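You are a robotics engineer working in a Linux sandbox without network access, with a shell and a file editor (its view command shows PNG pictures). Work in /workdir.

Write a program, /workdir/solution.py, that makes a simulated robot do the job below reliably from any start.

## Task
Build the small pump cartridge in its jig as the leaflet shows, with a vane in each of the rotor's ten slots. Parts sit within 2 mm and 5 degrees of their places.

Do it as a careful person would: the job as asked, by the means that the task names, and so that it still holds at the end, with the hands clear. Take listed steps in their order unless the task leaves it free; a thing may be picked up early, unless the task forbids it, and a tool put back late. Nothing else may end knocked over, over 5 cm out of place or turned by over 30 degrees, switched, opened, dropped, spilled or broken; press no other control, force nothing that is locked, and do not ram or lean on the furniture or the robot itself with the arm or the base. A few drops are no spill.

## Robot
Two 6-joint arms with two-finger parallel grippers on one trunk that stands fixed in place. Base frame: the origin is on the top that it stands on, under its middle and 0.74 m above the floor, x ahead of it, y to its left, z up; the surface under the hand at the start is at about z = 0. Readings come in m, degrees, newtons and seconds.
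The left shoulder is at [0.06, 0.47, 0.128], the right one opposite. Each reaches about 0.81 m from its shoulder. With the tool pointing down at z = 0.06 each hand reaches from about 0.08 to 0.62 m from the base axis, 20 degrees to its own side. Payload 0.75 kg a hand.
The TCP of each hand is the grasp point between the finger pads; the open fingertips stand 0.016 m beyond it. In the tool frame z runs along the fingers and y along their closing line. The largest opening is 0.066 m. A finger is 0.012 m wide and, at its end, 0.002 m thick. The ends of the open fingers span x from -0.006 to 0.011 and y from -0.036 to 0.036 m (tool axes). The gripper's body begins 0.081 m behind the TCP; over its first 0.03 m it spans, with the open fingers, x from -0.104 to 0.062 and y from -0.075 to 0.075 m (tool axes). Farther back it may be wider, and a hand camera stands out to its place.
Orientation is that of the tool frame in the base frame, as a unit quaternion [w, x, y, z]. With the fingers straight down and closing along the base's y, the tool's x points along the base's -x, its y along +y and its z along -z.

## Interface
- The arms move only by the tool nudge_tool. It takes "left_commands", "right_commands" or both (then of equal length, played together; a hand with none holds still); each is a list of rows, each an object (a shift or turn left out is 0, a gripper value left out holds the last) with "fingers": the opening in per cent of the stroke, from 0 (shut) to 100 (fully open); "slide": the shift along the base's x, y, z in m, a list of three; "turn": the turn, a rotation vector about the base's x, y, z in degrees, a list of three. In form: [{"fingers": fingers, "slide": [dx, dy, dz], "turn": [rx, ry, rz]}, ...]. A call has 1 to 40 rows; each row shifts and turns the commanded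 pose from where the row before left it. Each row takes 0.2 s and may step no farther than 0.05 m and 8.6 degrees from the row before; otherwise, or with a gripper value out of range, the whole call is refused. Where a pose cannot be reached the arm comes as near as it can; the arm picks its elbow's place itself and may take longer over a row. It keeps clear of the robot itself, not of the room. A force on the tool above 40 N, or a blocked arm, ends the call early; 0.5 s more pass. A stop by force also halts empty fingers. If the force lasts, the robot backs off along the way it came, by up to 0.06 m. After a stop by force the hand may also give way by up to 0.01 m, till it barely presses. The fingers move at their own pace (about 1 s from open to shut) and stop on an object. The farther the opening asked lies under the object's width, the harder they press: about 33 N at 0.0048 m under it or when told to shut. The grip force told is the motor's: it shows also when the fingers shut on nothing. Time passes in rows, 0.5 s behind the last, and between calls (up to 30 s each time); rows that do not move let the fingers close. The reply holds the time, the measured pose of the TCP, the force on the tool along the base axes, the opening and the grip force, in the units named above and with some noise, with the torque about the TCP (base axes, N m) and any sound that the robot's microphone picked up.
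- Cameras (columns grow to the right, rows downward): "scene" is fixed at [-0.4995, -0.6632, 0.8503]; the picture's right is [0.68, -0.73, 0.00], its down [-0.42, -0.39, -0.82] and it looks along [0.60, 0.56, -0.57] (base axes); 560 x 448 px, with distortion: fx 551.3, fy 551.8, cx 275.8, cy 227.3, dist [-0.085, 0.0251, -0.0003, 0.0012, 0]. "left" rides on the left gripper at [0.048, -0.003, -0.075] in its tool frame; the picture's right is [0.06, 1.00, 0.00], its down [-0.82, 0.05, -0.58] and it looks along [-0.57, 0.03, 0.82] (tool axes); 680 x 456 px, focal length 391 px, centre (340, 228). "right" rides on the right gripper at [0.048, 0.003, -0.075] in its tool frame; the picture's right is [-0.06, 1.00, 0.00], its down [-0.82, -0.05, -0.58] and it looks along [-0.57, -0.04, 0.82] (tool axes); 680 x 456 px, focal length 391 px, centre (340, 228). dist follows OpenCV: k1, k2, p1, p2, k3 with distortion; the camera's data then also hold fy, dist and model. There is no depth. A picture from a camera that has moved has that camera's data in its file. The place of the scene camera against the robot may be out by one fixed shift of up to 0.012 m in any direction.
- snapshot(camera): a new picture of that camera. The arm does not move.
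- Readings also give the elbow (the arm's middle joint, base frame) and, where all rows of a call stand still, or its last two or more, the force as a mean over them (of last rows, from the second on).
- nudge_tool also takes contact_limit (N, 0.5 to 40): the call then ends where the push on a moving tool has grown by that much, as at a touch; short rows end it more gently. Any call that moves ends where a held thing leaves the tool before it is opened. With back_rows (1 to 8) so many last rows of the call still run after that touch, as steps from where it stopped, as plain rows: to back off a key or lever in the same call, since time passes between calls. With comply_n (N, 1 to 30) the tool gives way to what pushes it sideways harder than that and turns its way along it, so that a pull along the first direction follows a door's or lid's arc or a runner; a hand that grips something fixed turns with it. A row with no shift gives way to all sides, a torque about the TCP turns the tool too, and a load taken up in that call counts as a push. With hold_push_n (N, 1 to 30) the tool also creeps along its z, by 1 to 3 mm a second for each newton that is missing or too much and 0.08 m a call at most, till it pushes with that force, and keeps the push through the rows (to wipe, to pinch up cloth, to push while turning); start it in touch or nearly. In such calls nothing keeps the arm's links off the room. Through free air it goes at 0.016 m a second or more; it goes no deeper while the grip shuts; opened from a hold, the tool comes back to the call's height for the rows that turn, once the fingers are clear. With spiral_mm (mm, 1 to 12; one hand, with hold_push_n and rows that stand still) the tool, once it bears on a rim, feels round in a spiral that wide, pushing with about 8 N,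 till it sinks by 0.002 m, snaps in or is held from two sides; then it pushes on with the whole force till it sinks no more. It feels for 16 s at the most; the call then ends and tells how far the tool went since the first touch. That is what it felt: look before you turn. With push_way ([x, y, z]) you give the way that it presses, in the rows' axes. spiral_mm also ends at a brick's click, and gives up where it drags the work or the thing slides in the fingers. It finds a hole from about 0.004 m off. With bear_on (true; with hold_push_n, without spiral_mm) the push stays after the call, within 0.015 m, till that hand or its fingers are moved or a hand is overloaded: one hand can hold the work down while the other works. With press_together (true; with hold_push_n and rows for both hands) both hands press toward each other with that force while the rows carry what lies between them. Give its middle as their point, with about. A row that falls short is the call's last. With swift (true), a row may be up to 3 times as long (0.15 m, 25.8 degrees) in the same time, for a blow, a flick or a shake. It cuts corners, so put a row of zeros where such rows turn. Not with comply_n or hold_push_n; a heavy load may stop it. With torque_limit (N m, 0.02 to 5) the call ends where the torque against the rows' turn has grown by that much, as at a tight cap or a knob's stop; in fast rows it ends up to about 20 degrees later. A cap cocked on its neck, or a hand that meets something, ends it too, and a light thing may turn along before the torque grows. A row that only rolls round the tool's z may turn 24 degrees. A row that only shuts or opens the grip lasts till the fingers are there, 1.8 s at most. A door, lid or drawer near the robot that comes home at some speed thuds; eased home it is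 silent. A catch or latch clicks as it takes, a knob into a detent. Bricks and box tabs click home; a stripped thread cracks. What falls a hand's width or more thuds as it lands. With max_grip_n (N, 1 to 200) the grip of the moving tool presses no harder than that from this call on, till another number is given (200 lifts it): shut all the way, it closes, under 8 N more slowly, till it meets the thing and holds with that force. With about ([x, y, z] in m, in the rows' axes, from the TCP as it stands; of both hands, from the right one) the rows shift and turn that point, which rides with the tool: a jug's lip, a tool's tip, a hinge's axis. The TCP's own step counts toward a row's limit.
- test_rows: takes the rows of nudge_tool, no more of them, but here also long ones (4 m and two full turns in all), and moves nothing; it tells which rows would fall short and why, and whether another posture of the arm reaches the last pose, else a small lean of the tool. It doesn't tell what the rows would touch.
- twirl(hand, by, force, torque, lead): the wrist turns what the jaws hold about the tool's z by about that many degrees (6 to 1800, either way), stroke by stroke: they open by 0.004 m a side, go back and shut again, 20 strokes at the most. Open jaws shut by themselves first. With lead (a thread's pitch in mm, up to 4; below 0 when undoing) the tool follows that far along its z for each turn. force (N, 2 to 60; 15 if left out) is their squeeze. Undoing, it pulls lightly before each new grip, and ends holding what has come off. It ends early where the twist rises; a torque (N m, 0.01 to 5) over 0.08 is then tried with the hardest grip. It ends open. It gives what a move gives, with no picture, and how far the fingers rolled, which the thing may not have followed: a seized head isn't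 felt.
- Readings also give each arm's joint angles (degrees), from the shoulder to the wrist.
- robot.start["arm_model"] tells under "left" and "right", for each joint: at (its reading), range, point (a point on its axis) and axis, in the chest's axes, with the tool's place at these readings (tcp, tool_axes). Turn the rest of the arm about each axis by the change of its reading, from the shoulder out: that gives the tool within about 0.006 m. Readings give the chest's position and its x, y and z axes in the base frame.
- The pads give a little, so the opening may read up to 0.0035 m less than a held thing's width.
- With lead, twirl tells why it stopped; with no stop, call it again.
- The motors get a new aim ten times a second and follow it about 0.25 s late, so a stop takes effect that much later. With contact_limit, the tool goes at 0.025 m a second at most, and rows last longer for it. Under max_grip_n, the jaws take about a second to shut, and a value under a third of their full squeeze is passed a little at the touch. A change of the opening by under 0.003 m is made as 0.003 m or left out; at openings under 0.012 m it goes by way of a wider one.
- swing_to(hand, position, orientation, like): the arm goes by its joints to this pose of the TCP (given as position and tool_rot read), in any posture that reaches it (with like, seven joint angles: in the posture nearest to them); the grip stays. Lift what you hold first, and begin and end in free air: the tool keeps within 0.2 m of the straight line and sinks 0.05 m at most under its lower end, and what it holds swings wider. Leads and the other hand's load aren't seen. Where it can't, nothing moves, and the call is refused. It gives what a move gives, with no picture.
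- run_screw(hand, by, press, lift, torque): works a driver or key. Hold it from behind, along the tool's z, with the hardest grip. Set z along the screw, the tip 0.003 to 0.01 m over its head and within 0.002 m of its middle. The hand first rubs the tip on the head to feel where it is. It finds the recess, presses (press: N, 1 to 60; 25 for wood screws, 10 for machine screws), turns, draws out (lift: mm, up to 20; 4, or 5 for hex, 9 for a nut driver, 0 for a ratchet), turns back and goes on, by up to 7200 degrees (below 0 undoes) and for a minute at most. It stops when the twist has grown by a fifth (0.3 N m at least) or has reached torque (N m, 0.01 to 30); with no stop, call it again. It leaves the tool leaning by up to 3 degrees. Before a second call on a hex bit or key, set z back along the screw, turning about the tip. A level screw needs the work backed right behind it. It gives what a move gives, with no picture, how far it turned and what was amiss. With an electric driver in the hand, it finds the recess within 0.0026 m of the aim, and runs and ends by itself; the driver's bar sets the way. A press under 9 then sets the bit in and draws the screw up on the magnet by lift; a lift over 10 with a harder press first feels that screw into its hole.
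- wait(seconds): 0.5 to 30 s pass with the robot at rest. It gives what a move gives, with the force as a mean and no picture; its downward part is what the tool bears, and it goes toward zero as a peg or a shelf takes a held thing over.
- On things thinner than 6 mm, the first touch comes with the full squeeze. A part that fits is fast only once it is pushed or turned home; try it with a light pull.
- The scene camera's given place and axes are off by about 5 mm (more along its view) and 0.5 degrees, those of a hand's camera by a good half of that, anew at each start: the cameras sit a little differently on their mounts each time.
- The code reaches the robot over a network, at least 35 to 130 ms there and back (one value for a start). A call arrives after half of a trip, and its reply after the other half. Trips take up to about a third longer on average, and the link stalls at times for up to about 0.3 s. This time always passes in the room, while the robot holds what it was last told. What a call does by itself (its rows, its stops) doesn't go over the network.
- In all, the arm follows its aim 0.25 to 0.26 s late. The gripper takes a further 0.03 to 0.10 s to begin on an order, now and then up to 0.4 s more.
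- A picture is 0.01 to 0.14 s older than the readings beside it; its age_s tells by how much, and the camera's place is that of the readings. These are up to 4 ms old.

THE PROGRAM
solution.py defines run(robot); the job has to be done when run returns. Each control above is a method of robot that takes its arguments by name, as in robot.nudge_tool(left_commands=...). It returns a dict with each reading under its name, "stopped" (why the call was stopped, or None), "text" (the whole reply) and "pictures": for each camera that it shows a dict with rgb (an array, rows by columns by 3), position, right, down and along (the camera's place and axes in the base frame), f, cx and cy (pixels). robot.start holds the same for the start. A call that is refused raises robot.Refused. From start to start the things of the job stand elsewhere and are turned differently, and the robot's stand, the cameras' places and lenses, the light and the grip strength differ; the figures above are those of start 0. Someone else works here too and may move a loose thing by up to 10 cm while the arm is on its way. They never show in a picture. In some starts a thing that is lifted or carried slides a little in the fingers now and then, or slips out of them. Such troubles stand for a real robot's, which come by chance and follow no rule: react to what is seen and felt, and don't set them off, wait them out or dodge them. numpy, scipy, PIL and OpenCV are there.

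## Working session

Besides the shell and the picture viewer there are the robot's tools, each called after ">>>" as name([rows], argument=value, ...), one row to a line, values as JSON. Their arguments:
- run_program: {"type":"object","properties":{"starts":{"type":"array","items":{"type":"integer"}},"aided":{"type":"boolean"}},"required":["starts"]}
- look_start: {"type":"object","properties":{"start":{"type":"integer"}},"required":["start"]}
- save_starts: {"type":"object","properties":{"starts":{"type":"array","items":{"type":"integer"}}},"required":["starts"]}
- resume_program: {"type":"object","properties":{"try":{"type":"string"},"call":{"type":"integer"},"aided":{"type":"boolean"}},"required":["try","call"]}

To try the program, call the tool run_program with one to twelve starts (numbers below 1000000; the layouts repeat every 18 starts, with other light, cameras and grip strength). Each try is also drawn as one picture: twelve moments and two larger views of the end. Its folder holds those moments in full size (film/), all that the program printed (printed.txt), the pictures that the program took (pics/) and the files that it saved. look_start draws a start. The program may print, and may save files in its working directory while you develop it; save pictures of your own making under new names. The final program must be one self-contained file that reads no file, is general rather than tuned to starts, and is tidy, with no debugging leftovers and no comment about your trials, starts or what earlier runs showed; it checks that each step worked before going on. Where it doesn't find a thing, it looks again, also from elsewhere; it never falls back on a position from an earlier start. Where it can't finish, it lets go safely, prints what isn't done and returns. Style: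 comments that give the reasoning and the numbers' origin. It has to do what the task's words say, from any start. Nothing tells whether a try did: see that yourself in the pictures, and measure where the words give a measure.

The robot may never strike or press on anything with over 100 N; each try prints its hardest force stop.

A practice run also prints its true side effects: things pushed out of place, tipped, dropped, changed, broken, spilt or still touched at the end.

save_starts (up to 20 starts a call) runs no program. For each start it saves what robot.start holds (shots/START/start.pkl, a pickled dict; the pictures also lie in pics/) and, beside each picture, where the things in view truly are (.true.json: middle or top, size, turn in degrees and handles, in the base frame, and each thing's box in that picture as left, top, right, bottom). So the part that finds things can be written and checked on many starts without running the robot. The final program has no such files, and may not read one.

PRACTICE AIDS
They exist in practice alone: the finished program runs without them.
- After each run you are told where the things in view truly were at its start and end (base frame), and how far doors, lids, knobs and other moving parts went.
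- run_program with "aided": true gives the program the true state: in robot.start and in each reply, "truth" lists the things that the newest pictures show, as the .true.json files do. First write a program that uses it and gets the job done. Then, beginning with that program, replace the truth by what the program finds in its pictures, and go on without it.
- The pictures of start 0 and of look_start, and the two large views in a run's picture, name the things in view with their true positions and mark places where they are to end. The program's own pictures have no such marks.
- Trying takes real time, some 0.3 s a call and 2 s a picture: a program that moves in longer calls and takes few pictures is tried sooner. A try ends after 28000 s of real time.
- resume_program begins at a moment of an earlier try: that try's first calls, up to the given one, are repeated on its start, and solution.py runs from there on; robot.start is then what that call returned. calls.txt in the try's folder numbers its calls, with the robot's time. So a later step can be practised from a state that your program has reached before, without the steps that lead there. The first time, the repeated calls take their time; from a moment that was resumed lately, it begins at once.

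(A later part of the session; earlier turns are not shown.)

```bash
cd /workdir && cat src/d_arm.py src/e_bench.py
```

```text
# ---------------------------------------------------------------- the arms

JOINTS = [0, 1, 3, 4, 5, 6]       # of the seven readings, the third belongs to no joint
STROKE = 66.0
TRAVEL_HEIGHT = 150.0             # of the TCP: whatever hangs from it then clears the pins by 25 mm
# Friction: a moving joint trails its command by this much, and rests while the command is nearer.
PLAY = np.array([0.18, 0.63, 0.45, 0.22, 0.28, 0.32])
BASE_LIMIT = 77.5                 # turned a degree less than this, an arm meets the robot's body
HAND_MIDDLE = -117 * UP           # in the tool frame: where the weight of the wrist, the hand and a part acts
# The gripper's rail, bracket and camera in the tool frame, as the other hand's camera shows them.
GRIPPER_BODY = np.array([[x, y, -81] for x in (-22, 22) for y in range(-75, 76, 25)]
                        + [[x, y, -102] for x in (-104, -75, -45) for y in (-40, 0, 40)]
                        + [[x, y, z] for x, z in ((44, -68), (64, -80)) for y in (-15, 15)])


def gripper_hull(opening):
    """Points on the outside of the gripper and its fingers, in the tool frame."""
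    fingers = [[x, side * (opening / 2 + y), z] for side in (-1, 1)
               for x, y, z in ((-2, 2, 15), (9, 2, 15), (-12, 15, -15), (14, 15, -15), (-20, 35, -45), (22, 35, -45))]
    return np.vstack([GRIPPER_BODY, fingers])


class Chain:
    """An arm's kinematics."""

    def __init__(self, model, chest):
        self.home = np.array(model["at"])[JOINTS]
        self.limits = np.array(model["range"])[JOINTS]
        self.limits[0, 1] = BASE_LIMIT
        self.limits[2, 0] += 33   # this bend in the elbow keeps 15 mm of reach in hand for the command's lead
        self.points = np.array(model["point"])[JOINTS] * 1000 + chest
        self.axes = unit(np.array(model["axis"])[JOINTS])
        self.tool = pose(np.array(model["tcp"]) * 1000 + chest,
                         Rotation.from_matrix(np.array(model["tool_axes"]).T).as_matrix())
        self.shoulder = self.points[1]

    def forward(self, angles):
        """The tool's pose and its Jacobian."""
        T, points, axes = np.eye(4), [], []
        for point, axis, change in zip(self.points, self.axes, angles - self.home):
            points.append(apply(T, point))
            axes.append(T[:3, :3] @ axis)
            turn = rot(axis * change)
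            T = T @ pose(point - turn @ point, turn)
        T = T @ self.tool
        return T, np.vstack([np.radians(np.cross(axes, T[:3, 3] - np.array(points))).T, np.transpose(axes)])

    def solve(self, goal):
        """Joint angles for a pose in the elbow-up posture, or None if it is out of reach."""
        angles = np.array([bearing(goal[:3, 3] - self.shoulder) * self.axes[0, 2], 0, 80, 0, 100, 0])
        T, jacobian = self.forward(angles)
        angles[5] += wrap(yaw_of(goal @ inv(T))) * np.sign(jacobian[5, 5])
        for _ in range(16):
            T, jacobian = self.forward(angles)
            miss = twist_to(T, goal)
            if norm(miss) < 0.01:
                return np.r_[angles[:5], wrap(angles[5])]
            change = np.linalg.solve(jacobian.T @ jacobian + 1e-3 * np.eye(6), jacobian.T @ miss)
            angles += change * min(1.0, 25 / abs(change).max())
        return None

    def margin(self, angles):
        """Degrees to the nearest joint limit."""
        return min((angles - self.limits[:, 0]).min(), (self.limits[:, 1] - angles).min())


class Arm:
    """One arm with its camera. self.pose is the TCP's reading, corrected by the joint offsets
    found so far. Every move is sent as the difference between a goal and that pose, so sag and
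    friction make the arm stop short rather than overshoot."""

    def __init__(self, robot, side):
        self.robot, self.side = robot, side
        self.sign = 1 if side == "left" else -1
        self.chain = Chain(robot.start["arm_model"][side], np.array(robot.start["chest position"]) * 1000)
        self.offsets, self.mount_known = np.zeros(6), False
        self.jig = None           # where this arm, once calibrated, sees the jig; the two differ by up to 25 mm
        self.holding = 0.0        # the opening, while something is held
        self.lead = np.zeros(6)   # how far each joint's command is ahead of it, apart from the sag
        self.ahead = np.zeros(6)  # the rows sent since it was last zeroed, less the way that the tool went
        self.shunned = []         # poses that it failed to get to
        along = unit(np.array([-0.5738, 0.0345 * self.sign, 0.8183]))
        down = unit(np.cross(along, [0.06 * self.sign, 0.9982, 0]))
        self.mount = pose([47.6, -2.9 * self.sign, -75.7], np.array([np.cross(down, along), down, along]).T)
        self.note(robot.start)
        self.calibrate_mount(robot.start["pictures"][side])

    def note(self, reply):
        w, x, y, z = reply[f"{self.side}_tool_rot"]
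        self.reading = pose(np.array(reply[f"{self.side}_position"]) * 1000,
                            Rotation.from_quat([x, y, z, w]).as_matrix())
        self.angles = np.array(reply[f"{self.side}_joint angles"])[JOINTS]
        self.opening = reply[f"{self.side}_gripper_width"] * 1000
        self.force = np.array(reply[f"{self.side}_force"])
        self.halted = reply["stopped"]
        self.stopped = self.halted or next((reply[key] for key in reply if "out of reach" in key), None)
        self.reply = reply  #D

    def corrected(self, reading, angles, offsets):
        return reading @ inv(self.chain.forward(angles)[0]) @ self.chain.forward(angles + offsets)[0]

    @property
    def pose(self):
        return self.corrected(self.reading, self.angles, self.offsets)

    # ------------------------------------------------------------ moving

    def in_joints(self, twists):
        return np.linalg.solve(self.chain.forward(self.angles)[1], np.transpose(twists)).T

    def play(self, twists, opening=None, rest=1):
        """Sends one row for each twist, then some that stand still while the arm catches up."""
        rows = [{"slide": (twist[:3] / 1000).tolist(), "turn": twist[3:].tolist()} for twist in twists]
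        rows += [{} for _ in range(rest)]
        if opening is not None:
            rows[0]["fingers"] = float(np.clip(100 * opening / STROKE, 0, 100))
            self.holding = 0.0
        before = self.reading
        for first in range(0, len(rows), 40):
            try:
                self.note(self.robot.nudge_tool(**{f"{self.side}_commands": rows[first:first + 40]}))
            except self.robot.Refused as refusal:
                raise Trouble(f"a move was refused: {refusal}") from refusal
            if self.stopped:
                break
        twists, went = np.reshape(twists, (-1, 6)), twist_to(before, self.reading)
        self.track_lead(self.in_joints(twists), self.in_joints(went))
        self.ahead = np.zeros(6) if self.stopped else self.ahead + twists.sum(0) - went
        if self.opening < 0.6 * self.holding:
            self.holding = 0.0
            raise Slip("it slipped out of the fingers")
        if self.halted:
            raise Halt(self.halted)

    def track_lead(self, steps, went):
        """Over a short move the readings tell the lead; over a long one the sag changes too much."""
        if self.stopped:
            self.lead = np.zeros(6)
        elif abs(steps).sum(0).max() < 3:
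            lead = np.clip(self.lead + steps.sum(0) - went, -1.2 * PLAY, 1.2 * PLAY)
            self.lead = np.where(abs(went) > 0.25, (lead + PLAY * np.sign(went)) / 2, lead)
        else:
            for step in steps:
                self.lead = np.clip(self.lead + step, -PLAY, PLAY)

    def slack(self, twist):
        """The row that takes up the play of those joints that the twist is going to move."""
        wanted = self.in_joints(twist)
        way = np.sign(wanted)
        missing = way * np.maximum(PLAY - way * self.lead, 0) * np.minimum(abs(wanted) / 0.12, 1)
        return self.chain.forward(self.angles)[1] @ missing

    def creep(self, twist, step=3.0):
        """A short, straight move, slow enough for the arm not to swing on at its end."""
        count = int(max(norm(twist[:3]) / step, norm(twist[3:]) / 3)) + 1
        self.play([self.slack(twist)] + [twist / count] * count)

    @contextmanager
    def eased_afterwards(self):
        """Takes back the sideways push that some moves build up, so that the hand does not spring aside as it opens."""
        self.ahead = np.zeros(6)
        yield
        self.play([self.ahead * [-1, -1, 0, 0, 0, 0] / 3] * 3)

    def lift(self, height):
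        self.creep(np.r_[UP * max(height, 0), 0, 0, 0], step=6)

    def come_down(self, goal, tolerance, tries=6):
        """Steps down to a pose, correcting sideways on the way. Turning back up would cost the
        shoulder's whole play and shake the rest, so the pose may end a little low."""
        for _ in range(tries):
            miss = twist_to(self.pose, goal)
            if norm(miss[:2]) < tolerance and miss[2] > -1.5 and norm(miss[3:]) < 1:
                break
            miss[2] = min(0.0, miss[2] if miss[2] > -4 else 0.75 * miss[2])
            self.creep(miss)

    def angles_at(self, goal):
        """What the joints read when the tool is truly at a pose."""
        angles = self.chain.solve(goal)
        if angles is None:
            raise Trouble(f"the {self.side} arm cannot reach {np.round(goal[:3, 3])}")
        return angles - self.offsets

    def follow(self, poses):
        """Moves as from the first of the poses through the others. As the wrist rolls, the joints'
        offsets tilt the tool another way, so the rows go from reading to reading."""
        readings = [self.chain.forward(self.angles_at(T))[0] for T in poses]
        twists = list(map(twist_to, readings, readings[1:]))
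        self.play([self.slack(twists[0])] + twists)

    def go(self, *goals, speed=35.0, opening=None):
        """Legs through the goals, eased in and out. A short leg is straight. A long one swings as
        the joints do, which keeps them inside their ranges, but its height changes evenly."""
        path, angles = [self.reading], self.angles
        for end in map(self.angles_at, goals):
            here, there = path[-1], self.chain.forward(end)[0]
            rounding = twist_to(self.chain.forward(angles)[0], here)
            way = twist_to(here, there)
            count = int(1.5 * max(norm(way[:3]) / speed, max(norm(way[3:]), *abs(end - angles)[3:]) / 7)) + 1
            for t in np.arange(1, count + 1) / count:
                t = t * t * (3 - 2 * t)
                T = nudged(self.chain.forward(angles + t * (end - angles))[0], rounding * (1 - t))
                even = slice(0 if norm(way[:2]) < 40 else 2, 3)
                T[even, 3] = here[even, 3] + t * way[even]
                path.append(T)
            angles = end
        twists = []
        for a, b in zip(path, path[1:]):
            twist = twist_to(a, b)
            parts = int(max(norm(twist[:3]) / 49, norm(twist[3:]) / 8.4)) + 1
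            twists += [twist / parts] * parts
        self.play(twists, opening)

    def above(self, T):
        """Where to turn from going up to going across; a little lower if the arm cannot rise that far."""
        for height in (TRAVEL_HEIGHT, TRAVEL_HEIGHT - 20, TRAVEL_HEIGHT - 40):
            if height > T[2, 3] + 12 and self.margin(at_height(T, height)) > min(0, self.margin(T)) - 0.5:
                return at_height(T, height)
        return T

    def travel(self, goal, opening=None):
        """Up, across above everything on the bench, and down to the goal. At the edge of its
        reach the arm may break off a row; it then goes on from there."""
        for _ in range(4 * (self.chain.solve(goal) is not None)):
            here = self.pose
            corners = [corner for T in (here, goal) for corner in [self.above(T)] if corner is not T]
            if norm((goal - here)[:2, 3]) < 25 and norm(rotvec(goal @ inv(here))) < 20:
                corners = []
            try:
                self.go(*corners, goal, opening=opening)
            except Halt:
                self.lift((self.above(self.pose) - self.pose)[2, 3])
                continue
            if not self.stopped or norm((goal - self.pose)[:3, 3]) < 20:
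                return
        self.shunned.append(goal)
        raise Trouble(f"the {self.side} arm does not get there")

    def grip(self, opening):
        """Moves the fingers alone and waits until they stand still."""
        self.play([], opening, rest=2)
        for _ in range(4):
            before = self.opening
            self.play([], rest=1)
            if abs(self.opening - before) < 0.3:
                break

    def take_hold(self, width):
        """Shuts the fingers on something of about that width."""
        self.grip(0.0)
        if abs(self.opening - width) > min(3.0, 0.6 * width):
            raise Trouble(f"the fingers shut to {self.opening:.1f} mm instead of {width:.1f} mm")
        self.holding = self.opening

    def let_go(self, lift):
        """Opens just enough to come free, as other things may stand close by, and draws back.
        A hand that was pressing may jolt as it opens; the stop that follows takes the push away."""
        opening = max(14.0, self.opening + 11)
        try:
            self.grip(opening)
        except Halt:
            self.grip(opening)
        self.lift(lift)

    # ------------------------------------------------------------ choosing poses

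    def margin(self, goal):
        angles = self.chain.solve(goal)
        return -np.inf if angles is None else self.chain.margin(angles - self.offsets)

    def strain(self, goal, reach=np.inf):
        """How awkward a pose is for the joints; infinite if it is out of reach. With the elbow bent
        by under 50 degrees the hand wanders by several mm in small moves, and sooner under a load.
        reach is how far out the middle of the hand may be for the shoulder still to lift that load."""
        angles = self.chain.solve(goal)
        margin = 0 if angles is None else self.chain.margin(angles - self.offsets)
        if margin < 2.5:
            return np.inf
        stretch = max(0, (70 if reach < np.inf else 60) - angles[2])
        overload = max(0, norm((apply(goal, HAND_MIDDLE) - self.chain.shoulder)[:2]) - reach + 25)
        failures = sum(norm(twist_to(T, goal) * [1, 1, 0.3, 1, 1, 1]) < 30 for T in self.shunned)
        return (2 * max(0, 8 - margin) + 0.02 * abs(angles - self.angles).sum() + 0.1 * stretch ** 2
                + 0.05 * overload ** 2 + 80 * failures)

    def aimed_at(self, point, distance, yaw, lean):
        """The tool pose that shows a point in the free part of the picture, above the fingertips."""
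        axes = pointing_down(yaw, lean)
        ray = self.mount[:3, :3] @ unit(np.array([0, -0.2, 1]))
        return pose(point - axes @ (self.mount[:3, 3] + distance * ray), axes)

    # ------------------------------------------------------------ seeing

    def look(self):
        self.play([])   # a picture may be older than the readings, so stand still first
        picture = self.robot.snapshot(camera=self.side)["pictures"][self.side]
        if not self.mount_known and self.opening > STROKE - 1:
            self.calibrate_mount(picture)
        return View(picture, self.pose, self.mount, self.opening)

    def look_from(self, goal, opening):
        """A close view. Coming from farther out, where it sags more, the arm may arrive 30 mm high."""
        self.travel(goal, opening)
        if norm((goal - self.pose)[:3, 3]) > 10:
            self.come_down(goal, 0, tries=1)
        return self.look()

    def calibrate_mount(self, picture):
        """The camera sits some 2 mm differently each time; the open fingers' outline tells how."""
        view = View(picture, np.eye(4), self.mount, None)
        fingers = view.fit(finger_shape(self.opening), np.eye(4), [3, 3, 3, 0.25, 0.25, 0.25],
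                           reaches=(30, 20, 12, 8, 5, 3, 2, 2))
        if fingers.score > 0.8:
            self.mount, self.mount_known = inv(fingers.pose) @ self.mount, True

    def calibrate_joints(self, records):
        """Finds the joint offsets under which all sightings of one thing agree and show it level
        on the bench. A record is a reading, its joint angles and the thing in the tool frame.
        Returns the thing's pose."""
        def misses(x):
            errors = np.array([twist_to(level(x[6:9], x[9]), self.corrected(reading, angles, x[:6]) @ thing)
                               for reading, angles, thing in records])
            # Each term is scaled by its scatter: a sighting's, the offsets' and that of the bench's height.
            return np.r_[np.ravel(errors / [0.4, 0.4, 0.4, 0.3, 0.3, 0.2]), x[:6] / [1, 1, 1, 2, 2, 2], x[8] / 4]
        first = records[0][0] @ records[0][2]
        x = least_squares(misses, np.r_[self.offsets, first[:3, 3], yaw_of(first)], loss="soft_l1").x
        self.offsets = x[:6]
        return level(x[6:9], x[9])


# ---------------------------------------------------------------- keeping track of the bench

ROUGH = [20, 20, 10, 4, 4, 10]      # slack of a fit before the arm is calibrated
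LEVEL = [20, 20, 5, 0.7, 0.7, 10]   # and after, for a thing that stands on the bench
GOOD = 0.55                         # true fits score 0.5 to 0.9; wrong ones that a wide search turns up, 0.5 at most
FAIR = 0.42                         # where a thing is expected and missing, the fit scores under 0.3
AWKWARD, FAR = 80.0, 300.0          # costs from which on a thing is hard to reach, and out of reach
STEEP, OBLIQUE = (10, -10, -28), (-10, -28)   # the tool's leans for looking, the best first
# Spots to look at, likely ones first; a picture from 330 mm shows about 130 mm round each.
SURVEY = {"left": [(260, 120), (260, 300), (110, 160), (390, 150), (390, 320), (110, 340), (260, 470), (400, 470)],
          "right": [(240, -100), (380, -50), (130, -150), (140, 0), (260, -250), (390, -250), (110, -320)]}
# What the gripper has to keep clear of: half sizes of a box, the radius of a rim round it, its top.
BULK = {"jig": (0, 0, 46, PIN_TOP), "rotor": (0, 0, 31, BODY), "ring": (0, 0, 46, BODY),
        "cover": (0, 0, 46, BOSS_TOP), "block": (24, 62, 0, 38), "mast": (0, 0, 40, 500),
        "left base": (0, 0, 60, 180), "right base": (0, 0, 60, 180)}


class Bench:
    """Knows where things were last seen, and finds them again."""

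    def __init__(self, robot):
        self.arms = [Arm(robot, "left"), Arm(robot, "right")]
        self.places = {f"{arm.side} base": at_height(pose(arm.chain.shoulder), 0) for arm in self.arms}
        self.places["mast"] = np.eye(4)
        self.active = None

    def park(self, arm):
        arm.play([])
        arm.travel(pose([250, 390 * arm.sign, 240], pointing_down(0)))

    def use(self, arm):
        """Sends the other arm out of the way."""
        if self.active is not arm:
            self.park(next(other for other in self.arms if other is not arm))
            self.active = arm
            if arm.jig is not None:
                self.places["jig"] = arm.jig
            arm.play([])

    def gaps(self, points, ignoring):
        """For each thing, how near it is to the nearest of the points."""
        for name, place in self.places.items():
            if name not in ignoring:
                *half, rim, top = BULK[name]
                local = apply(inv(place), points)
                beside = np.linalg.norm(np.maximum(abs(local[:, :2]) - half, 0), axis=1) - rim
                yield np.maximum(beside, local[:, 2] - top).min()

    def crowding(self, goal, opening, ignoring=()):
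        """A cost for how near the gripper comes to things: 0 from 15 mm on, 60 at a touch.
        The leaflet leans back at the far side of the bench, so reaching there costs too."""
        hull = apply(goal, gripper_hull(opening))
        return (sum(4 * max(0, 15 - gap) + 20 * max(0, -gap) for gap in self.gaps(hull, ignoring))
                + 4 * max(0, 15 - apply(goal, GRIPPER_BODY)[:, 2].min())
                + 0.5 * max(0, (hull[:, 0] - 0.5 * hull[:, 2]).max() - 370))

    def cost(self, arm, goal, opening=STROKE, ignoring=()):
        """How awkward a pose is, for the joints and for want of room."""
        return arm.strain(goal) + self.crowding(goal, opening, ignoring)

    def look_at(self, arm, point, distance, earlier=(), leans=STEEP):
        """A view of a point from a convenient pose, as unlike the earlier views as may be; or None."""
        options = []
        for lean, yaw in product(leans, range(0, 360, 30)):
            T = arm.aimed_at(point, distance, yaw, lean)
            apart = [norm(twist_to(T, view.tool) * [1, 1, 1, 0.5, 0.5, 0.5]) for view in earlier]
            cost = self.cost(arm, T)
            if cost < 70:
                options.append((cost + 0.2 * abs(lean - leans[0]) - 0.3 * min(apart + [120]), T))
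        if not options:
            return None
        self.use(arm)
        try:
            arm.travel(min(options, key=lambda option: option[0])[1], opening=STROKE)
        except Trouble:
            return None
        return arm.look()

    def views_of(self, arm, point, distances, leans=STEEP):
        """Views of a point, one after another as they are asked for, each from elsewhere."""
        views = []
        for distance in distances:
            view = self.look_at(arm, point, distance, views, leans)
            if view is not None:
                views.append(view)
                yield view

    def spot(self, view, shape, near, radius, slack, cell):
        """Notes a thing's place if the view shows most of it, standing within radius of a point.
        Ring, cover and plate share their outline and holes, so it must also fit better than those."""
        sighting = view.find(shape, level((*near[:2], 0), 0), radius, slack, count=4, cell=cell)
        if sighting.score < GOOD or sighting.seen < 0.45 * len(shape.edges):
            return False
        if shape is RING or shape is COVER:
            for twin in (JIG, COVER if shape is RING else RING):
                if view.find(twin, at_height(upright(sighting.pose), 0), 50, slack, cell=cell).score > sighting.score:
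                    return False
        self.places[shape.name] = sighting.pose if slack is LEVEL else upright(sighting.pose)
        return True

    def survey(self, shapes):
        """Looks over the bench, spot by spot, until all the shapes are found; then once more, from
        nearer and from other sides."""
        missing, earlier = list(shapes), []
        arms = sorted(self.arms, key=lambda arm: arm is not (self.active or self.arms[0]))
        for distance in (330, 270):
            for arm in arms:
                for x, y in SURVEY[arm.side]:
                    view = self.look_at(arm, np.array([x, y, 20.0]), distance, earlier if distance < 300 else ())
                    if view is not None:
                        earlier.append(view)
                        missing = [shape for shape in missing if not self.spot(view, shape, (x, y), 220, ROUGH, 2.0)]
                    if not missing:
                        return
        raise Trouble("cannot find the " + ", ".join(shape.name for shape in missing))

    def locate(self, arm, shape, others=()):
        """Looks for a thing round its last place, as it may have been moved, or have fallen onto
        the others; then everywhere."""
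        last = self.places[shape.name][:3, 3] * [1, 1, 0]
        for view in self.views_of(arm, last + UP * shape.faces[-1], (220, 300, 260)):
            if self.spot(view, shape, last, 130, LEVEL, 1.5):
                return
            if others:
                sighting = view.find_askew(shape, last, 110, range(0, 85, 14), others)
                print('askew', None if sighting.pose is None else P(sighting.pose), sighting.score, sighting.seen)  #D
                if sighting.score > GOOD:
                    self.places[shape.name] = sighting.pose
                    return
        self.survey([shape])

    def calibrate(self, arm, shape):
        """Looks at the jig from several sides to find the arm's joint offsets."""
        records = []
        for view in self.views_of(arm, apply(self.places["jig"], UP * shape.faces[-1]), (230, 200, 190, 200, 160)):
            sighting = best_of(shape, [view.find(shape, raised(upright(self.places["jig"]), height), 60, ROUGH, 12,
                                                 count=2, cell=1.5, reaches=reaches)
                                       for height, reaches in ((0, NARROW), (-6, WIDE), (6, WIDE))])
            if sighting.score > FAIR:
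                records.append((arm.reading, arm.angles, inv(view.tool) @ sighting.pose))
                self.places["jig"] = arm.calibrate_joints(records)
        if len(records) < 3:
            raise Trouble(f"the {arm.side} camera does not show the jig well")
        arm.jig = self.places["jig"]
```

```bash
cd /workdir && cat src/g_vanes.py src/i_run.py; cat dev/t44.py
```

```text
# ---------------------------------------------------------------- the vanes
# Every vane goes in at the same side of the ring, where the cam leaves the most room and the
# slot lies in the arm's own plane, so that the shoulder's and elbow's errors run along the slot.
# The vane then serves as a handle to turn the next slot there.

VANE_GRIP = 8.0                    # how far the pads reach down a vane
VANE_OPENING = 16.0
SLOT_HOME = 25.6                   # radius of a vane's middle at the slot's foot
TIP_IN = 2.0                       # a vane comes to stand where its lower end is, so that end leads by this angle
SLOTS = np.arange(10) * SLOT_PITCH
ALL_POCKETS = range(len(POCKETS))
# Its camera sees a held vane along the pads, and so cannot tell whether it has turned between them.
# Where it does not go in, its end is taken to lie off by these amounts in turn; a slot has 4 mm to spare.
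GUESSES = (0, 0, -2.5, 2.5, 0, -5.5, 5.5, -2.5, 2.5, -8.5, 8.5)
# Leaning back, the camera sees under the fingers and the arm reaches farther; the best first.
LEANS = (-22, -15, -28, -34, -41, -47, -8, 0)
# way: in which the rotor is turned; costs: of bringing a vane there, for each pocket
Station = namedtuple("Station", "arm bearing way costs")
# number, side: the pocket, and from where it is approached; slot: its bearing on the rotor;
# facing: the vane's bearing against the slot's; turn: of the rotor afterwards
Move = namedtuple("Move", "cost number side lean slot facing turn")


def vane_grasp(lean):
    return grasp_at(UP * BODY, VANE_GRIP, 0, lean)


def aim_radius(angle):
    """Where a vane's middle goes in at a bearing in the jig: halfway from the slot's foot to the cam's chamfer."""
    return (SLOT_FOOT + cam_radius(angle) + 0.4) / 2


def in_slot(frame, slot, radius, height, facing, tilt=0.0):
    """A vane's pose at a slot's bearing. Facing 180, its x points inward and the camera stays outside."""
    return frame @ level(polar(radius, slot, height), slot) @ pose(axes=rot([0, tilt, 0]) @ rot(UP * facing))


def as_gripped(arm, grasp, seen):
    """A vane's pose in the tool frame. The pads set its plane; only its place and turn in that
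    plane are as they were seen."""
    offset = twist_to(np.eye(4), grasp @ inv(arm.pose) @ seen)
    return inv(grasp) @ nudged(np.eye(4), offset * [1, 0, 1, 0, 1, 0])


def feed(arm, shape, held, mouth, see, deepest=BODY, short=2.5):
    """Lowers a held vane into an opening until the fingertips are 5 mm above it; let go, it slides
    the rest. mouth() is the pose in which it meets the opening, and see(view, others) renews that.
    The push is too light to turn it between the pads, so it has gone in if the hand gets down,
    or stays no more than short above. Returns its pose in the tool frame and how deep it is."""
    for guess in GUESSES:
        hover = raised(mouth(), 10) @ inv(held)
        if norm(twist_to(arm.pose, hover)) > 20:
            arm.travel(raised(hover, 12))
        arm.come_down(hover, 2.0, tries=2)
        view = arm.look()
        vane = view.fit(shape, view.tool @ held, [0.03, 0.4, 0.03, 0.7, 0.05, 0.5])
        print('held', guess, twist_to(np.eye(4), inv(view.tool @ held) @ vane.pose))  #D
        seen = inv(view.tool) @ vane.pose if vane.score > FAIR else held
        if see(view, [(shape, view.tool @ seen)]):
            seen = seen @ pose([guess, 0, 0])
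            goal = mouth() @ inv(seen)
            depth = min(deepest, apply(goal, gripper_hull(0))[:, 2].min() - mouth()[2, 3] - 5)
            touch_down(arm, goal)
            if sink(arm, goal[2, 3] - depth, PUSH, goal[2, 3] - PUSH) < short:
                return seen, depth
        arm.lift(14 + (mouth() - arm.pose @ held)[2, 3])
    raise Trouble("it does not go in")


def slot_is_filled(view, rotor, slot):
    """An empty slot has under 0.7 of the brightness of the rotor's top beside it, a vane's end
    over 1.0. None if the view does not show the slot."""
    inside = apply(rotor, [polar(radius, slot, BODY) for radius in np.arange(25, 29.1, 0.5)])
    beside = apply(rotor, [polar(radius, slot + off, BODY) for radius in (24, 26, 28) for off in (-14, 14)])
    if not view.unhidden(np.vstack([inside, beside]), [(PLATE, rotor @ pose(-UP * PLATE_TOP))]).all():
        return None
    inside, beside = (np.median(view.colours(view.project(points)[None]).mean(2)) for points in (inside, beside))
    print('   slot', slot, round(inside), round(beside))  #D
    return inside > 0.8 * beside


class VaneFitter(Builder):
    """Also brings the vanes from their block into the rotor's slots."""

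    def __init__(self, robot):
        super().__init__(robot)
        self.stock = set(ALL_POCKETS)   # the pockets that hold a vane
        self.empty = list(SLOTS)        # bearings of the empty slots, on the rotor

    @property
    def rotor(self):
        return self.places["jig"] @ self.built["rotor"][1]

    @property
    def turned(self):
        return yaw_of(self.built["rotor"][1])

    @property
    def turn_due(self):
        """The least turn after which the rotor stands as the leaflet draws it: a slot on the cam's long axis."""
        return wrap(90 - self.turned, SLOT_PITCH)

    def in_pocket(self, number, side=0):
        return self.places["block"] @ level(POCKETS[number], side)

    def over_pocket(self, number, side, lean):
        """The tool's pose for the last look at a vane; from a little behind, its faces show."""
        return raised(backed(self.in_pocket(number, side) @ pose([-10, 0, 0]) @ vane_grasp(lean), HOVER - 15), 15)

    # ------------------------------------------------------------ taking stock

    def see_rotor(self, view, others=()):
        """Renews the jig's place, the rotor's turn on the shaft and its place within its bore's play."""
        if not self.see_jig(view, others):
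            return False
        jig = self.places["jig"]
        expected, others = jig @ level(UP * PLATE_TOP, self.turned), [(self.stack(["rotor"]), jig), *others]
        sighting = best_of(ROTOR, [view.fit(ROTOR, expected, [0.5, 0.5, 0.5, 0.4, 0.4, 3], others),
                                   view.find(ROTOR, expected, 2, [0.5, 0.5, 0.5, 0.4, 0.4, 10], others=others)])
        if sighting.score > FAIR:
            self.built["rotor"] = ROTOR, inv(jig) @ sighting.pose
        return sighting.score > FAIR

    def see_block(self, view, others=()):
        """Renews the block's place, if the view shows it about where it was."""
        others = [(VANE, self.in_pocket(number)) for number in self.stock] + list(others)
        sighting = view.find(BLOCK, upright(self.places["block"]), 15, LEVEL, 4, others)
        if sighting.score < GOOD or sighting.seen < 60:
            return False
        self.places["block"] = sighting.pose
        return True

    def see_vane(self, view, number, side=0):
        """The vane in a pocket. It has play there, and may lean towards either face by 5 degrees."""
        return max((view.fit(VANE, self.in_pocket(number, side) @ pose(axes=rot([lean, 0, 0])),
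                             [0.7, 0.7, 0.3, 0.5, 0.5, 2], [(BLOCK, self.places["block"])], (4, 3, 2, 2))
                    for lean in (0, -4, 4)), key=lambda s: s.score)

    def count_slots(self, arm):
        """Looks from above which of the ten slots are empty."""
        self.ready(arm)
        votes = {slot: [] for slot in SLOTS}
        for view in self.views_of(arm, apply(self.places["jig"], UP * STACK_TOP), (150, 160, 170, 180)):
            if self.see_rotor(view):
                for slot in SLOTS:
                    votes[slot] += [vote for vote in [slot_is_filled(view, self.rotor, slot)] if vote is not None]
            if all(abs(2 * sum(vote) - len(vote)) >= 2 for vote in votes.values()):
                break
        if not all(votes.values()):
            raise Trouble("the rotor's slots cannot be made out")
        self.empty = [slot for slot in SLOTS if np.mean(votes[slot]) <= 0.5]

    def count_pockets(self, arm):
        """Finds the block and looks which pockets hold a vane. From over 20 degrees off the vertical,
        a full pocket scores 0.38 at the least and an empty one at the most; in doubt, the count stays."""
        self.locate(arm, BLOCK)
        unknown = set(ALL_POCKETS)
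        for view in self.views_of(arm, apply(self.places["block"], UP * BLOCK_TOP), (200, 220, 200), OBLIQUE):
            if self.see_block(view):
                for number in sorted(unknown):
                    vane = self.see_vane(view, number)
                    oblique = unit((view.camera - vane.pose)[:3, 3])[2] < np.cos(np.radians(20))
                    if oblique and vane.seen >= 60 and not 0.3 < vane.score < FAIR:
                        unknown.remove(number)
                        self.stock = self.stock | {number} if vane.score > 0.3 else self.stock - {number}
            if not unknown:
                break
        print('STOCK', sorted(self.stock), 'unknown', unknown)  #D

    # ------------------------------------------------------------ planning

    def pocket_cost(self, arm, number, lean):
        """How awkward it is to take a vane, and the side from which it is best done."""
        def cost(side):
            goal = self.in_pocket(number, side) @ vane_grasp(lean)
            return (self.cost(arm, goal, VANE_OPENING, ["block"]) + arm.strain(raised(goal, 50))
                    + self.cost(arm, self.over_pocket(number, side, lean), VANE_OPENING, ["block"]) / 2)
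        return min((cost(side), side) for side in (0, 180))

    def slot_cost(self, arm, there, turn, lean, facing=180):
        """How awkward it is to put a vane in at a bearing in the jig, and to turn the rotor with it."""
        jig = self.places["jig"]
        entry = in_slot(jig, there, aim_radius(there), STACK_TOP + 20, facing) @ vane_grasp(lean)
        end = in_slot(jig, there + turn, SLOT_HOME, STACK_TOP - 10, facing, TIP_IN) @ vane_grasp(lean)
        cost = sum(self.cost(arm, T, VANE_OPENING, ["jig"]) for T in (entry, end))
        if cost == np.inf or abs(arm.angles_at(entry) - arm.angles_at(end)).max() > 130:
            return np.inf   # a nearly straight wrist would whirl round in the turn
        askew = wrap(yaw_of(jig) + there - bearing(arm.chain.shoulder - jig[:3, 3]), 180)
        return cost + 0.3 * (abs(askew) + abs(wrap(there - 90, 180)) + abs(lean - LEANS[0])) + 30 * (facing == 0)

    def choose_station(self):
        """The arm, bearing and way that suit the remaining vanes and the empty slots best.
        Anticlockwise is preferred, as the fitted vanes then stay at their slots' feet."""
        options, empty = [], np.array(self.empty) + self.turned
        for arm in self.arms:
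            pockets = np.array([[self.pocket_cost(arm, number, lean)[0] for lean in LEANS] for number in ALL_POCKETS])
            if pockets.min() > FAR:
                continue
            first = min(self.slot_cost(arm, there, 0, lean, facing)
                        for there, lean, facing in product(empty, LEANS, (180, 0)))
            for side, off, way in product((-90, 90), range(-30, 31, 10), (-1, 1)):
                costs = (pockets + [self.slot_cost(arm, side + off, way * SLOT_PITCH, lean) for lean in LEANS]).min(1)
                if max(first, costs.min()) < FAR:
                    total = (np.minimum(costs[list(self.stock or ALL_POCKETS)], 2 * AWKWARD).mean() + 25 * (way < 0)
                             + max(0, first - AWKWARD / 2) + 0.3 * abs(wrap(empty - side - off)).min())
                    options.append((total, Station(arm, side + off, way, costs)))
        if not options:
            raise Trouble("no arm reaches both the vanes and the jig")
        return min(options, key=lambda option: option[0])[1]

    def choose_move(self, station):
        """The easiest way of bringing a vane into an empty slot: best into one at the station, and
        with the turn that brings the next one there or, at last, the rotor to its place."""
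        arm, best = station.arm, Move(FAR, *[None] * 6)
        pockets = {lean: min((*self.pocket_cost(arm, number, lean), number) for number in self.stock) for lean in LEANS}
        to_station = {slot: wrap(station.bearing - self.turned - slot) for slot in self.empty}
        for slot in sorted(self.empty, key=lambda slot: abs(to_station[slot])):
            turns = [turn for other, turn in to_station.items() if other != slot] or self.turn_due + SLOTS - 180
            wanted = min(turns, key=lambda turn: abs(turn - 0.7 * station.way * SLOT_PITCH))
            wanted = np.clip(wanted, -1.5 * SLOT_PITCH, 1.5 * SLOT_PITCH)
            for lean, facing, turn in product(LEANS, (180, 0), (wanted, 0)):
                cost, side, number = pockets[lean]
                cost += 0.6 * abs(to_station[slot]) + 2 * abs(wanted - turn)
                if cost < best.cost:
                    cost += self.slot_cost(arm, slot + self.turned, turn, lean, facing)
                if cost < best.cost:
                    best = Move(cost, number, side, lean, slot, facing, turn)
        if best.number is None:
            raise Trouble("one of them is out of reach")
        return best

    # ------------------------------------------------------------ one vane

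    def take_vane(self, arm, number, side, lean):
        """Grips the vane in a pocket and returns its pose in the tool frame."""
        grasp = vane_grasp(lean)
        view = arm.look_from(self.over_pocket(number, side, lean), VANE_OPENING)
        if not self.see_block(view):
            raise Trouble("the block is no longer where it was")
        self.stock.remove(number)
        vane, pocket = self.see_vane(view, number, side), self.in_pocket(number, side)
        if vane.score < FAIR:
            raise Trouble("its pocket is empty")
        standing = nudged(pocket, twist_to(pocket, vane.pose) * [1, 1, 1, 0, 0, 1])   # as the pads will set it up
        reach_for(arm, standing @ grasp, UP * (VANE_GRIP + 5), 0.8)
        arm.take_hold(VANE_THICKNESS)
        return as_gripped(arm, grasp, standing)

    def pocket(self, arm, shape, held, number, side):
        """Stands a held vane in a pocket."""
        feed(arm, shape, held, lambda: raised(self.in_pocket(number, side), POCKET_DEPTH),
             self.see_block, deepest=POCKET_DEPTH, short=5.5)
        arm.let_go(30)
        self.stock.add(number)

    def relay(self, station):
        """Moves vanes into handier pockets, with either arm, where that is easier than bringing
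        them straight to the station. Returns whether it moved any."""
        def easiest(arm, number):
            return min((taking + placing + station.costs[pocket], lean, side, pocket, pocket_side)
                       for lean in LEANS for taking, side in [self.pocket_cost(arm, number, lean)]
                       for pocket in set(ALL_POCKETS) - self.stock
                       for placing, pocket_side in [self.pocket_cost(arm, pocket, lean)])
        before = set(self.stock)
        for number in sorted(self.stock, key=lambda number: -station.costs[number])[:len(POCKETS) - len(self.stock)]:
            arm = min(self.arms, key=lambda arm: easiest(arm, number))
            if easiest(arm, number)[0] >= min(FAR, station.costs[number]):
                continue
            if arm is not self.active:
                self.ready(arm)
                self.locate(arm, BLOCK)
            _, lean, side, pocket, pocket_side = easiest(arm, number)
            print('RELAY', arm.side, number, _, lean, side, pocket, pocket_side)  #D
            held = self.take_vane(arm, number, side, lean)
            arm.lift(45)
            self.pocket(arm, VANE, held, pocket, pocket_side)
        return self.stock != before

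    def turn_rotor(self, arm, move, held, depth):
        """Leads the vane round, and inward to its slot's foot so that it stays off the cam."""
        def tool_at(turn, radius, tilt):
            return in_slot(self.rotor, move.slot + turn, radius, BODY - depth, move.facing, tilt) @ inv(held)
        start, end = (0, aim_radius(move.slot + self.turned), 0), (move.turn, SLOT_HOME, TIP_IN)
        poses = list(starmap(tool_at, np.linspace(start, end, 13)))
        arm.follow(poses)
        print('turned', twist_to(np.eye(4), inv(poses[-1] @ held) @ arm.pose @ held), arm.force)  #D
        # Far out, the joints' play may lift the hand on the way; 7 mm in the slot are enough to guide the vane.
        if sink(arm, poses[-1][2, 3] + 3, PUSH) + 3 > depth - 7:
            arm.shunned.append(poses[-1])
            raise Trouble("it has come out of its slot")
        # Friction keeps the arm about 2 mm short of its command.
        arm.creep(twist_to(arm.pose, tool_at(move.turn, SLOT_HOME - 2, TIP_IN)) * [1, 1, 0, 0, 0, 1], step=1.5)
        print('turned', twist_to(np.eye(4), inv(poses[-1] @ held) @ arm.pose @ held), arm.force)  #D
        self.built["rotor"] = ROTOR, self.built["rotor"][1] @ level((0, 0, 0), move.turn)

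    def trim_rotor(self, arm, held):
        """A turn by a vane misses by about 1.5 degrees; the last one is checked while the vane is still held."""
        for _ in range(3):
            view = arm.look()
            if not self.see_rotor(view, [(VANE, view.tool @ held)]) or not 2 < abs(self.turn_due) < 9:
                print('TRIM', round(self.turn_due, 1))  #D
                return
            print('TRIM', round(self.turn_due, 1))  #D
            swivel(arm, self.rotor, self.turn_due)

    def fit_vane(self, arm, move):
        """Brings a vane from its pocket into a slot, turns the rotor on with it, and looks whether it is in."""
        def mouth():
            return in_slot(self.rotor, move.slot, aim_radius(move.slot + self.turned), BODY, move.facing)
        print('VANE', move, round(move.slot + self.turned))  #D
        held = self.take_vane(arm, move.number, move.side, move.lean)
        try:
            arm.lift(45)
            held, depth = feed(arm, VANE, held, mouth, self.see_rotor)
            with arm.eased_afterwards():
                self.turn_rotor(arm, move, held, depth)
                if len(self.empty) == 1:
                    self.trim_rotor(arm, held)
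        except Trouble:
            if arm.holding:
                self.pocket(arm, VANE, held, move.number, move.side)
            raise
        arm.let_go(30)
        self.empty.remove(move.slot)
        left, view = len(self.empty), arm.look()
        # All slots look alike, so only the neighbours tell that the rotor has not turned by one more or less.
        if not (self.see_rotor(view) and all(slot_is_filled(view, self.rotor, slot) == (slot not in self.empty)
                                             for slot in SLOTS if abs(wrap(slot - move.slot)) <= SLOT_PITCH)):
            self.count_slots(arm)
        if len(self.empty) > left:
            raise Trouble("it has not ended up in its slot")


# ---------------------------------------------------------------- the job

def run(robot):
    """The leaflet's steps in their order; its first, the plate, is in the jig already."""
    cell = Assembler(robot)
    steps = [("finding the parts", lambda: cell.survey([JIG, ROTOR, RING, COVER, BLOCK])),
             ("the rotor", lambda: cell.build_in("rotor")),
             ("the cam ring", lambda: cell.build_in("ring")),
             ("the vanes", cell.fit_vanes),
             ("the cover", lambda: cell.build_in("cover")),
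             ("setting the plate square", cell.square_up)]
    try:
        while steps:
            steps[0][1]()
            del steps[0]
        print("The pump cartridge is built.")
    except Trouble as trouble:
        print(f"Not done: {', '.join(name for name, _ in steps)}, as {trouble}.")
    for arm in cell.arms:
        with tolerating(f"Not done: drawing the {arm.side} hand back"):
            cell.park(arm)
from t42 import *
SL=[10,10,.5,3,3,10]
def cls(t):
    h=(t['foot_top_z'][1]-t['foot_top_z'][0])*1000
    if t['tilt']<30: return 'end'
    if abs(t['tilt']-90)>8: return 'lean'
    return 'edge' if h>7 else 'flat'
def job(a):
    run,i,r=a;b=cell(r);res=[];V=[view(run,n) for n,T in r['views']]
    jig, block, others = upright(b.places["jig"]), upright(b.places["block"]), b.bodies();point=r['point']
    if r['truth'] and norm((np.array(r['truth']['centre'])*1000-point)[:2])>140: point=np.array(r['truth']['centre'])*1000
    bench = level((*point[:2], jig[2, 3]), 0)
    beds = (raised(jig, STACK_TOP), 46), (raised(jig, JIG_TOP), 80), (raised(block, BLOCK_TOP), 80), (bench, 170)
    for v in V:
        px=[v.outline(sh,v.fit(sh,T,[5,5,3,.5,.5,3],others,WIDE).pose,others)[1] for sh,T in others[1:3]]
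        for p in np.vstack(px): cv2.circle(v.free,tuple(np.round(p).astype(int)),5,0,-1)
    for vi,v in enumerate(V[:2]):
      for k,shape in enumerate(SHAPES):
        for bed,radius in beds:
            if k==0: continue
            for rank,(m,guess) in enumerate(v.search(shape,bed,radius,np.arange(0,shape.period,9),10,1.3)):
                if (bed is bench or is_solid(apply(guess,-2*UP),others)) and has_room(shape,guess,others):
                    s=v.fit(shape,guess,SL,others)
                    if s.score<.3: continue
                    def col(v,s):
                        P_=shape.edges[:,:3];c=np.median(v.colours(v.project(apply(s.pose,(P_+P_.mean(0))/2))[None])[0],0);return c.min()/c.max()
                    o=[(w,s if w is v else best_of(shape,[w.fit(shape,s.pose,SL,others),w.find(shape,upright(s.pose),5,SL,8,others,cell=1.0)])) for w in V]
                    res.append(dict(k=k,vi=vi,rank=rank,pose=s.pose,sc=[x.score for w,x in o],seen=[x.seen for w,x in o],col=[col(w,x) for w,x in o],poses=[x.pose for w,x in o]))
    return run,i,res
if __name__=='__main__':
    J=[(os.path.basename(d),i,r) for d in sorted(glob.glob('/workdir/runs/055_*')) for i,r in enumerate(pickle.load(open(d+'/drops.pkl','rb')))]
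    J=[j for j in J if j[2]['truth'] and (cls(j[2]['truth'])!='flat' or j[1] in (0,5))]
    t=time.time();print(len(J),flush=True)
    with mp.Pool(2) as p: R=p.map(job,J,1)
    pickle.dump(R,open('/tmp/c44.pkl','wb'));print(time.time()-t)
```

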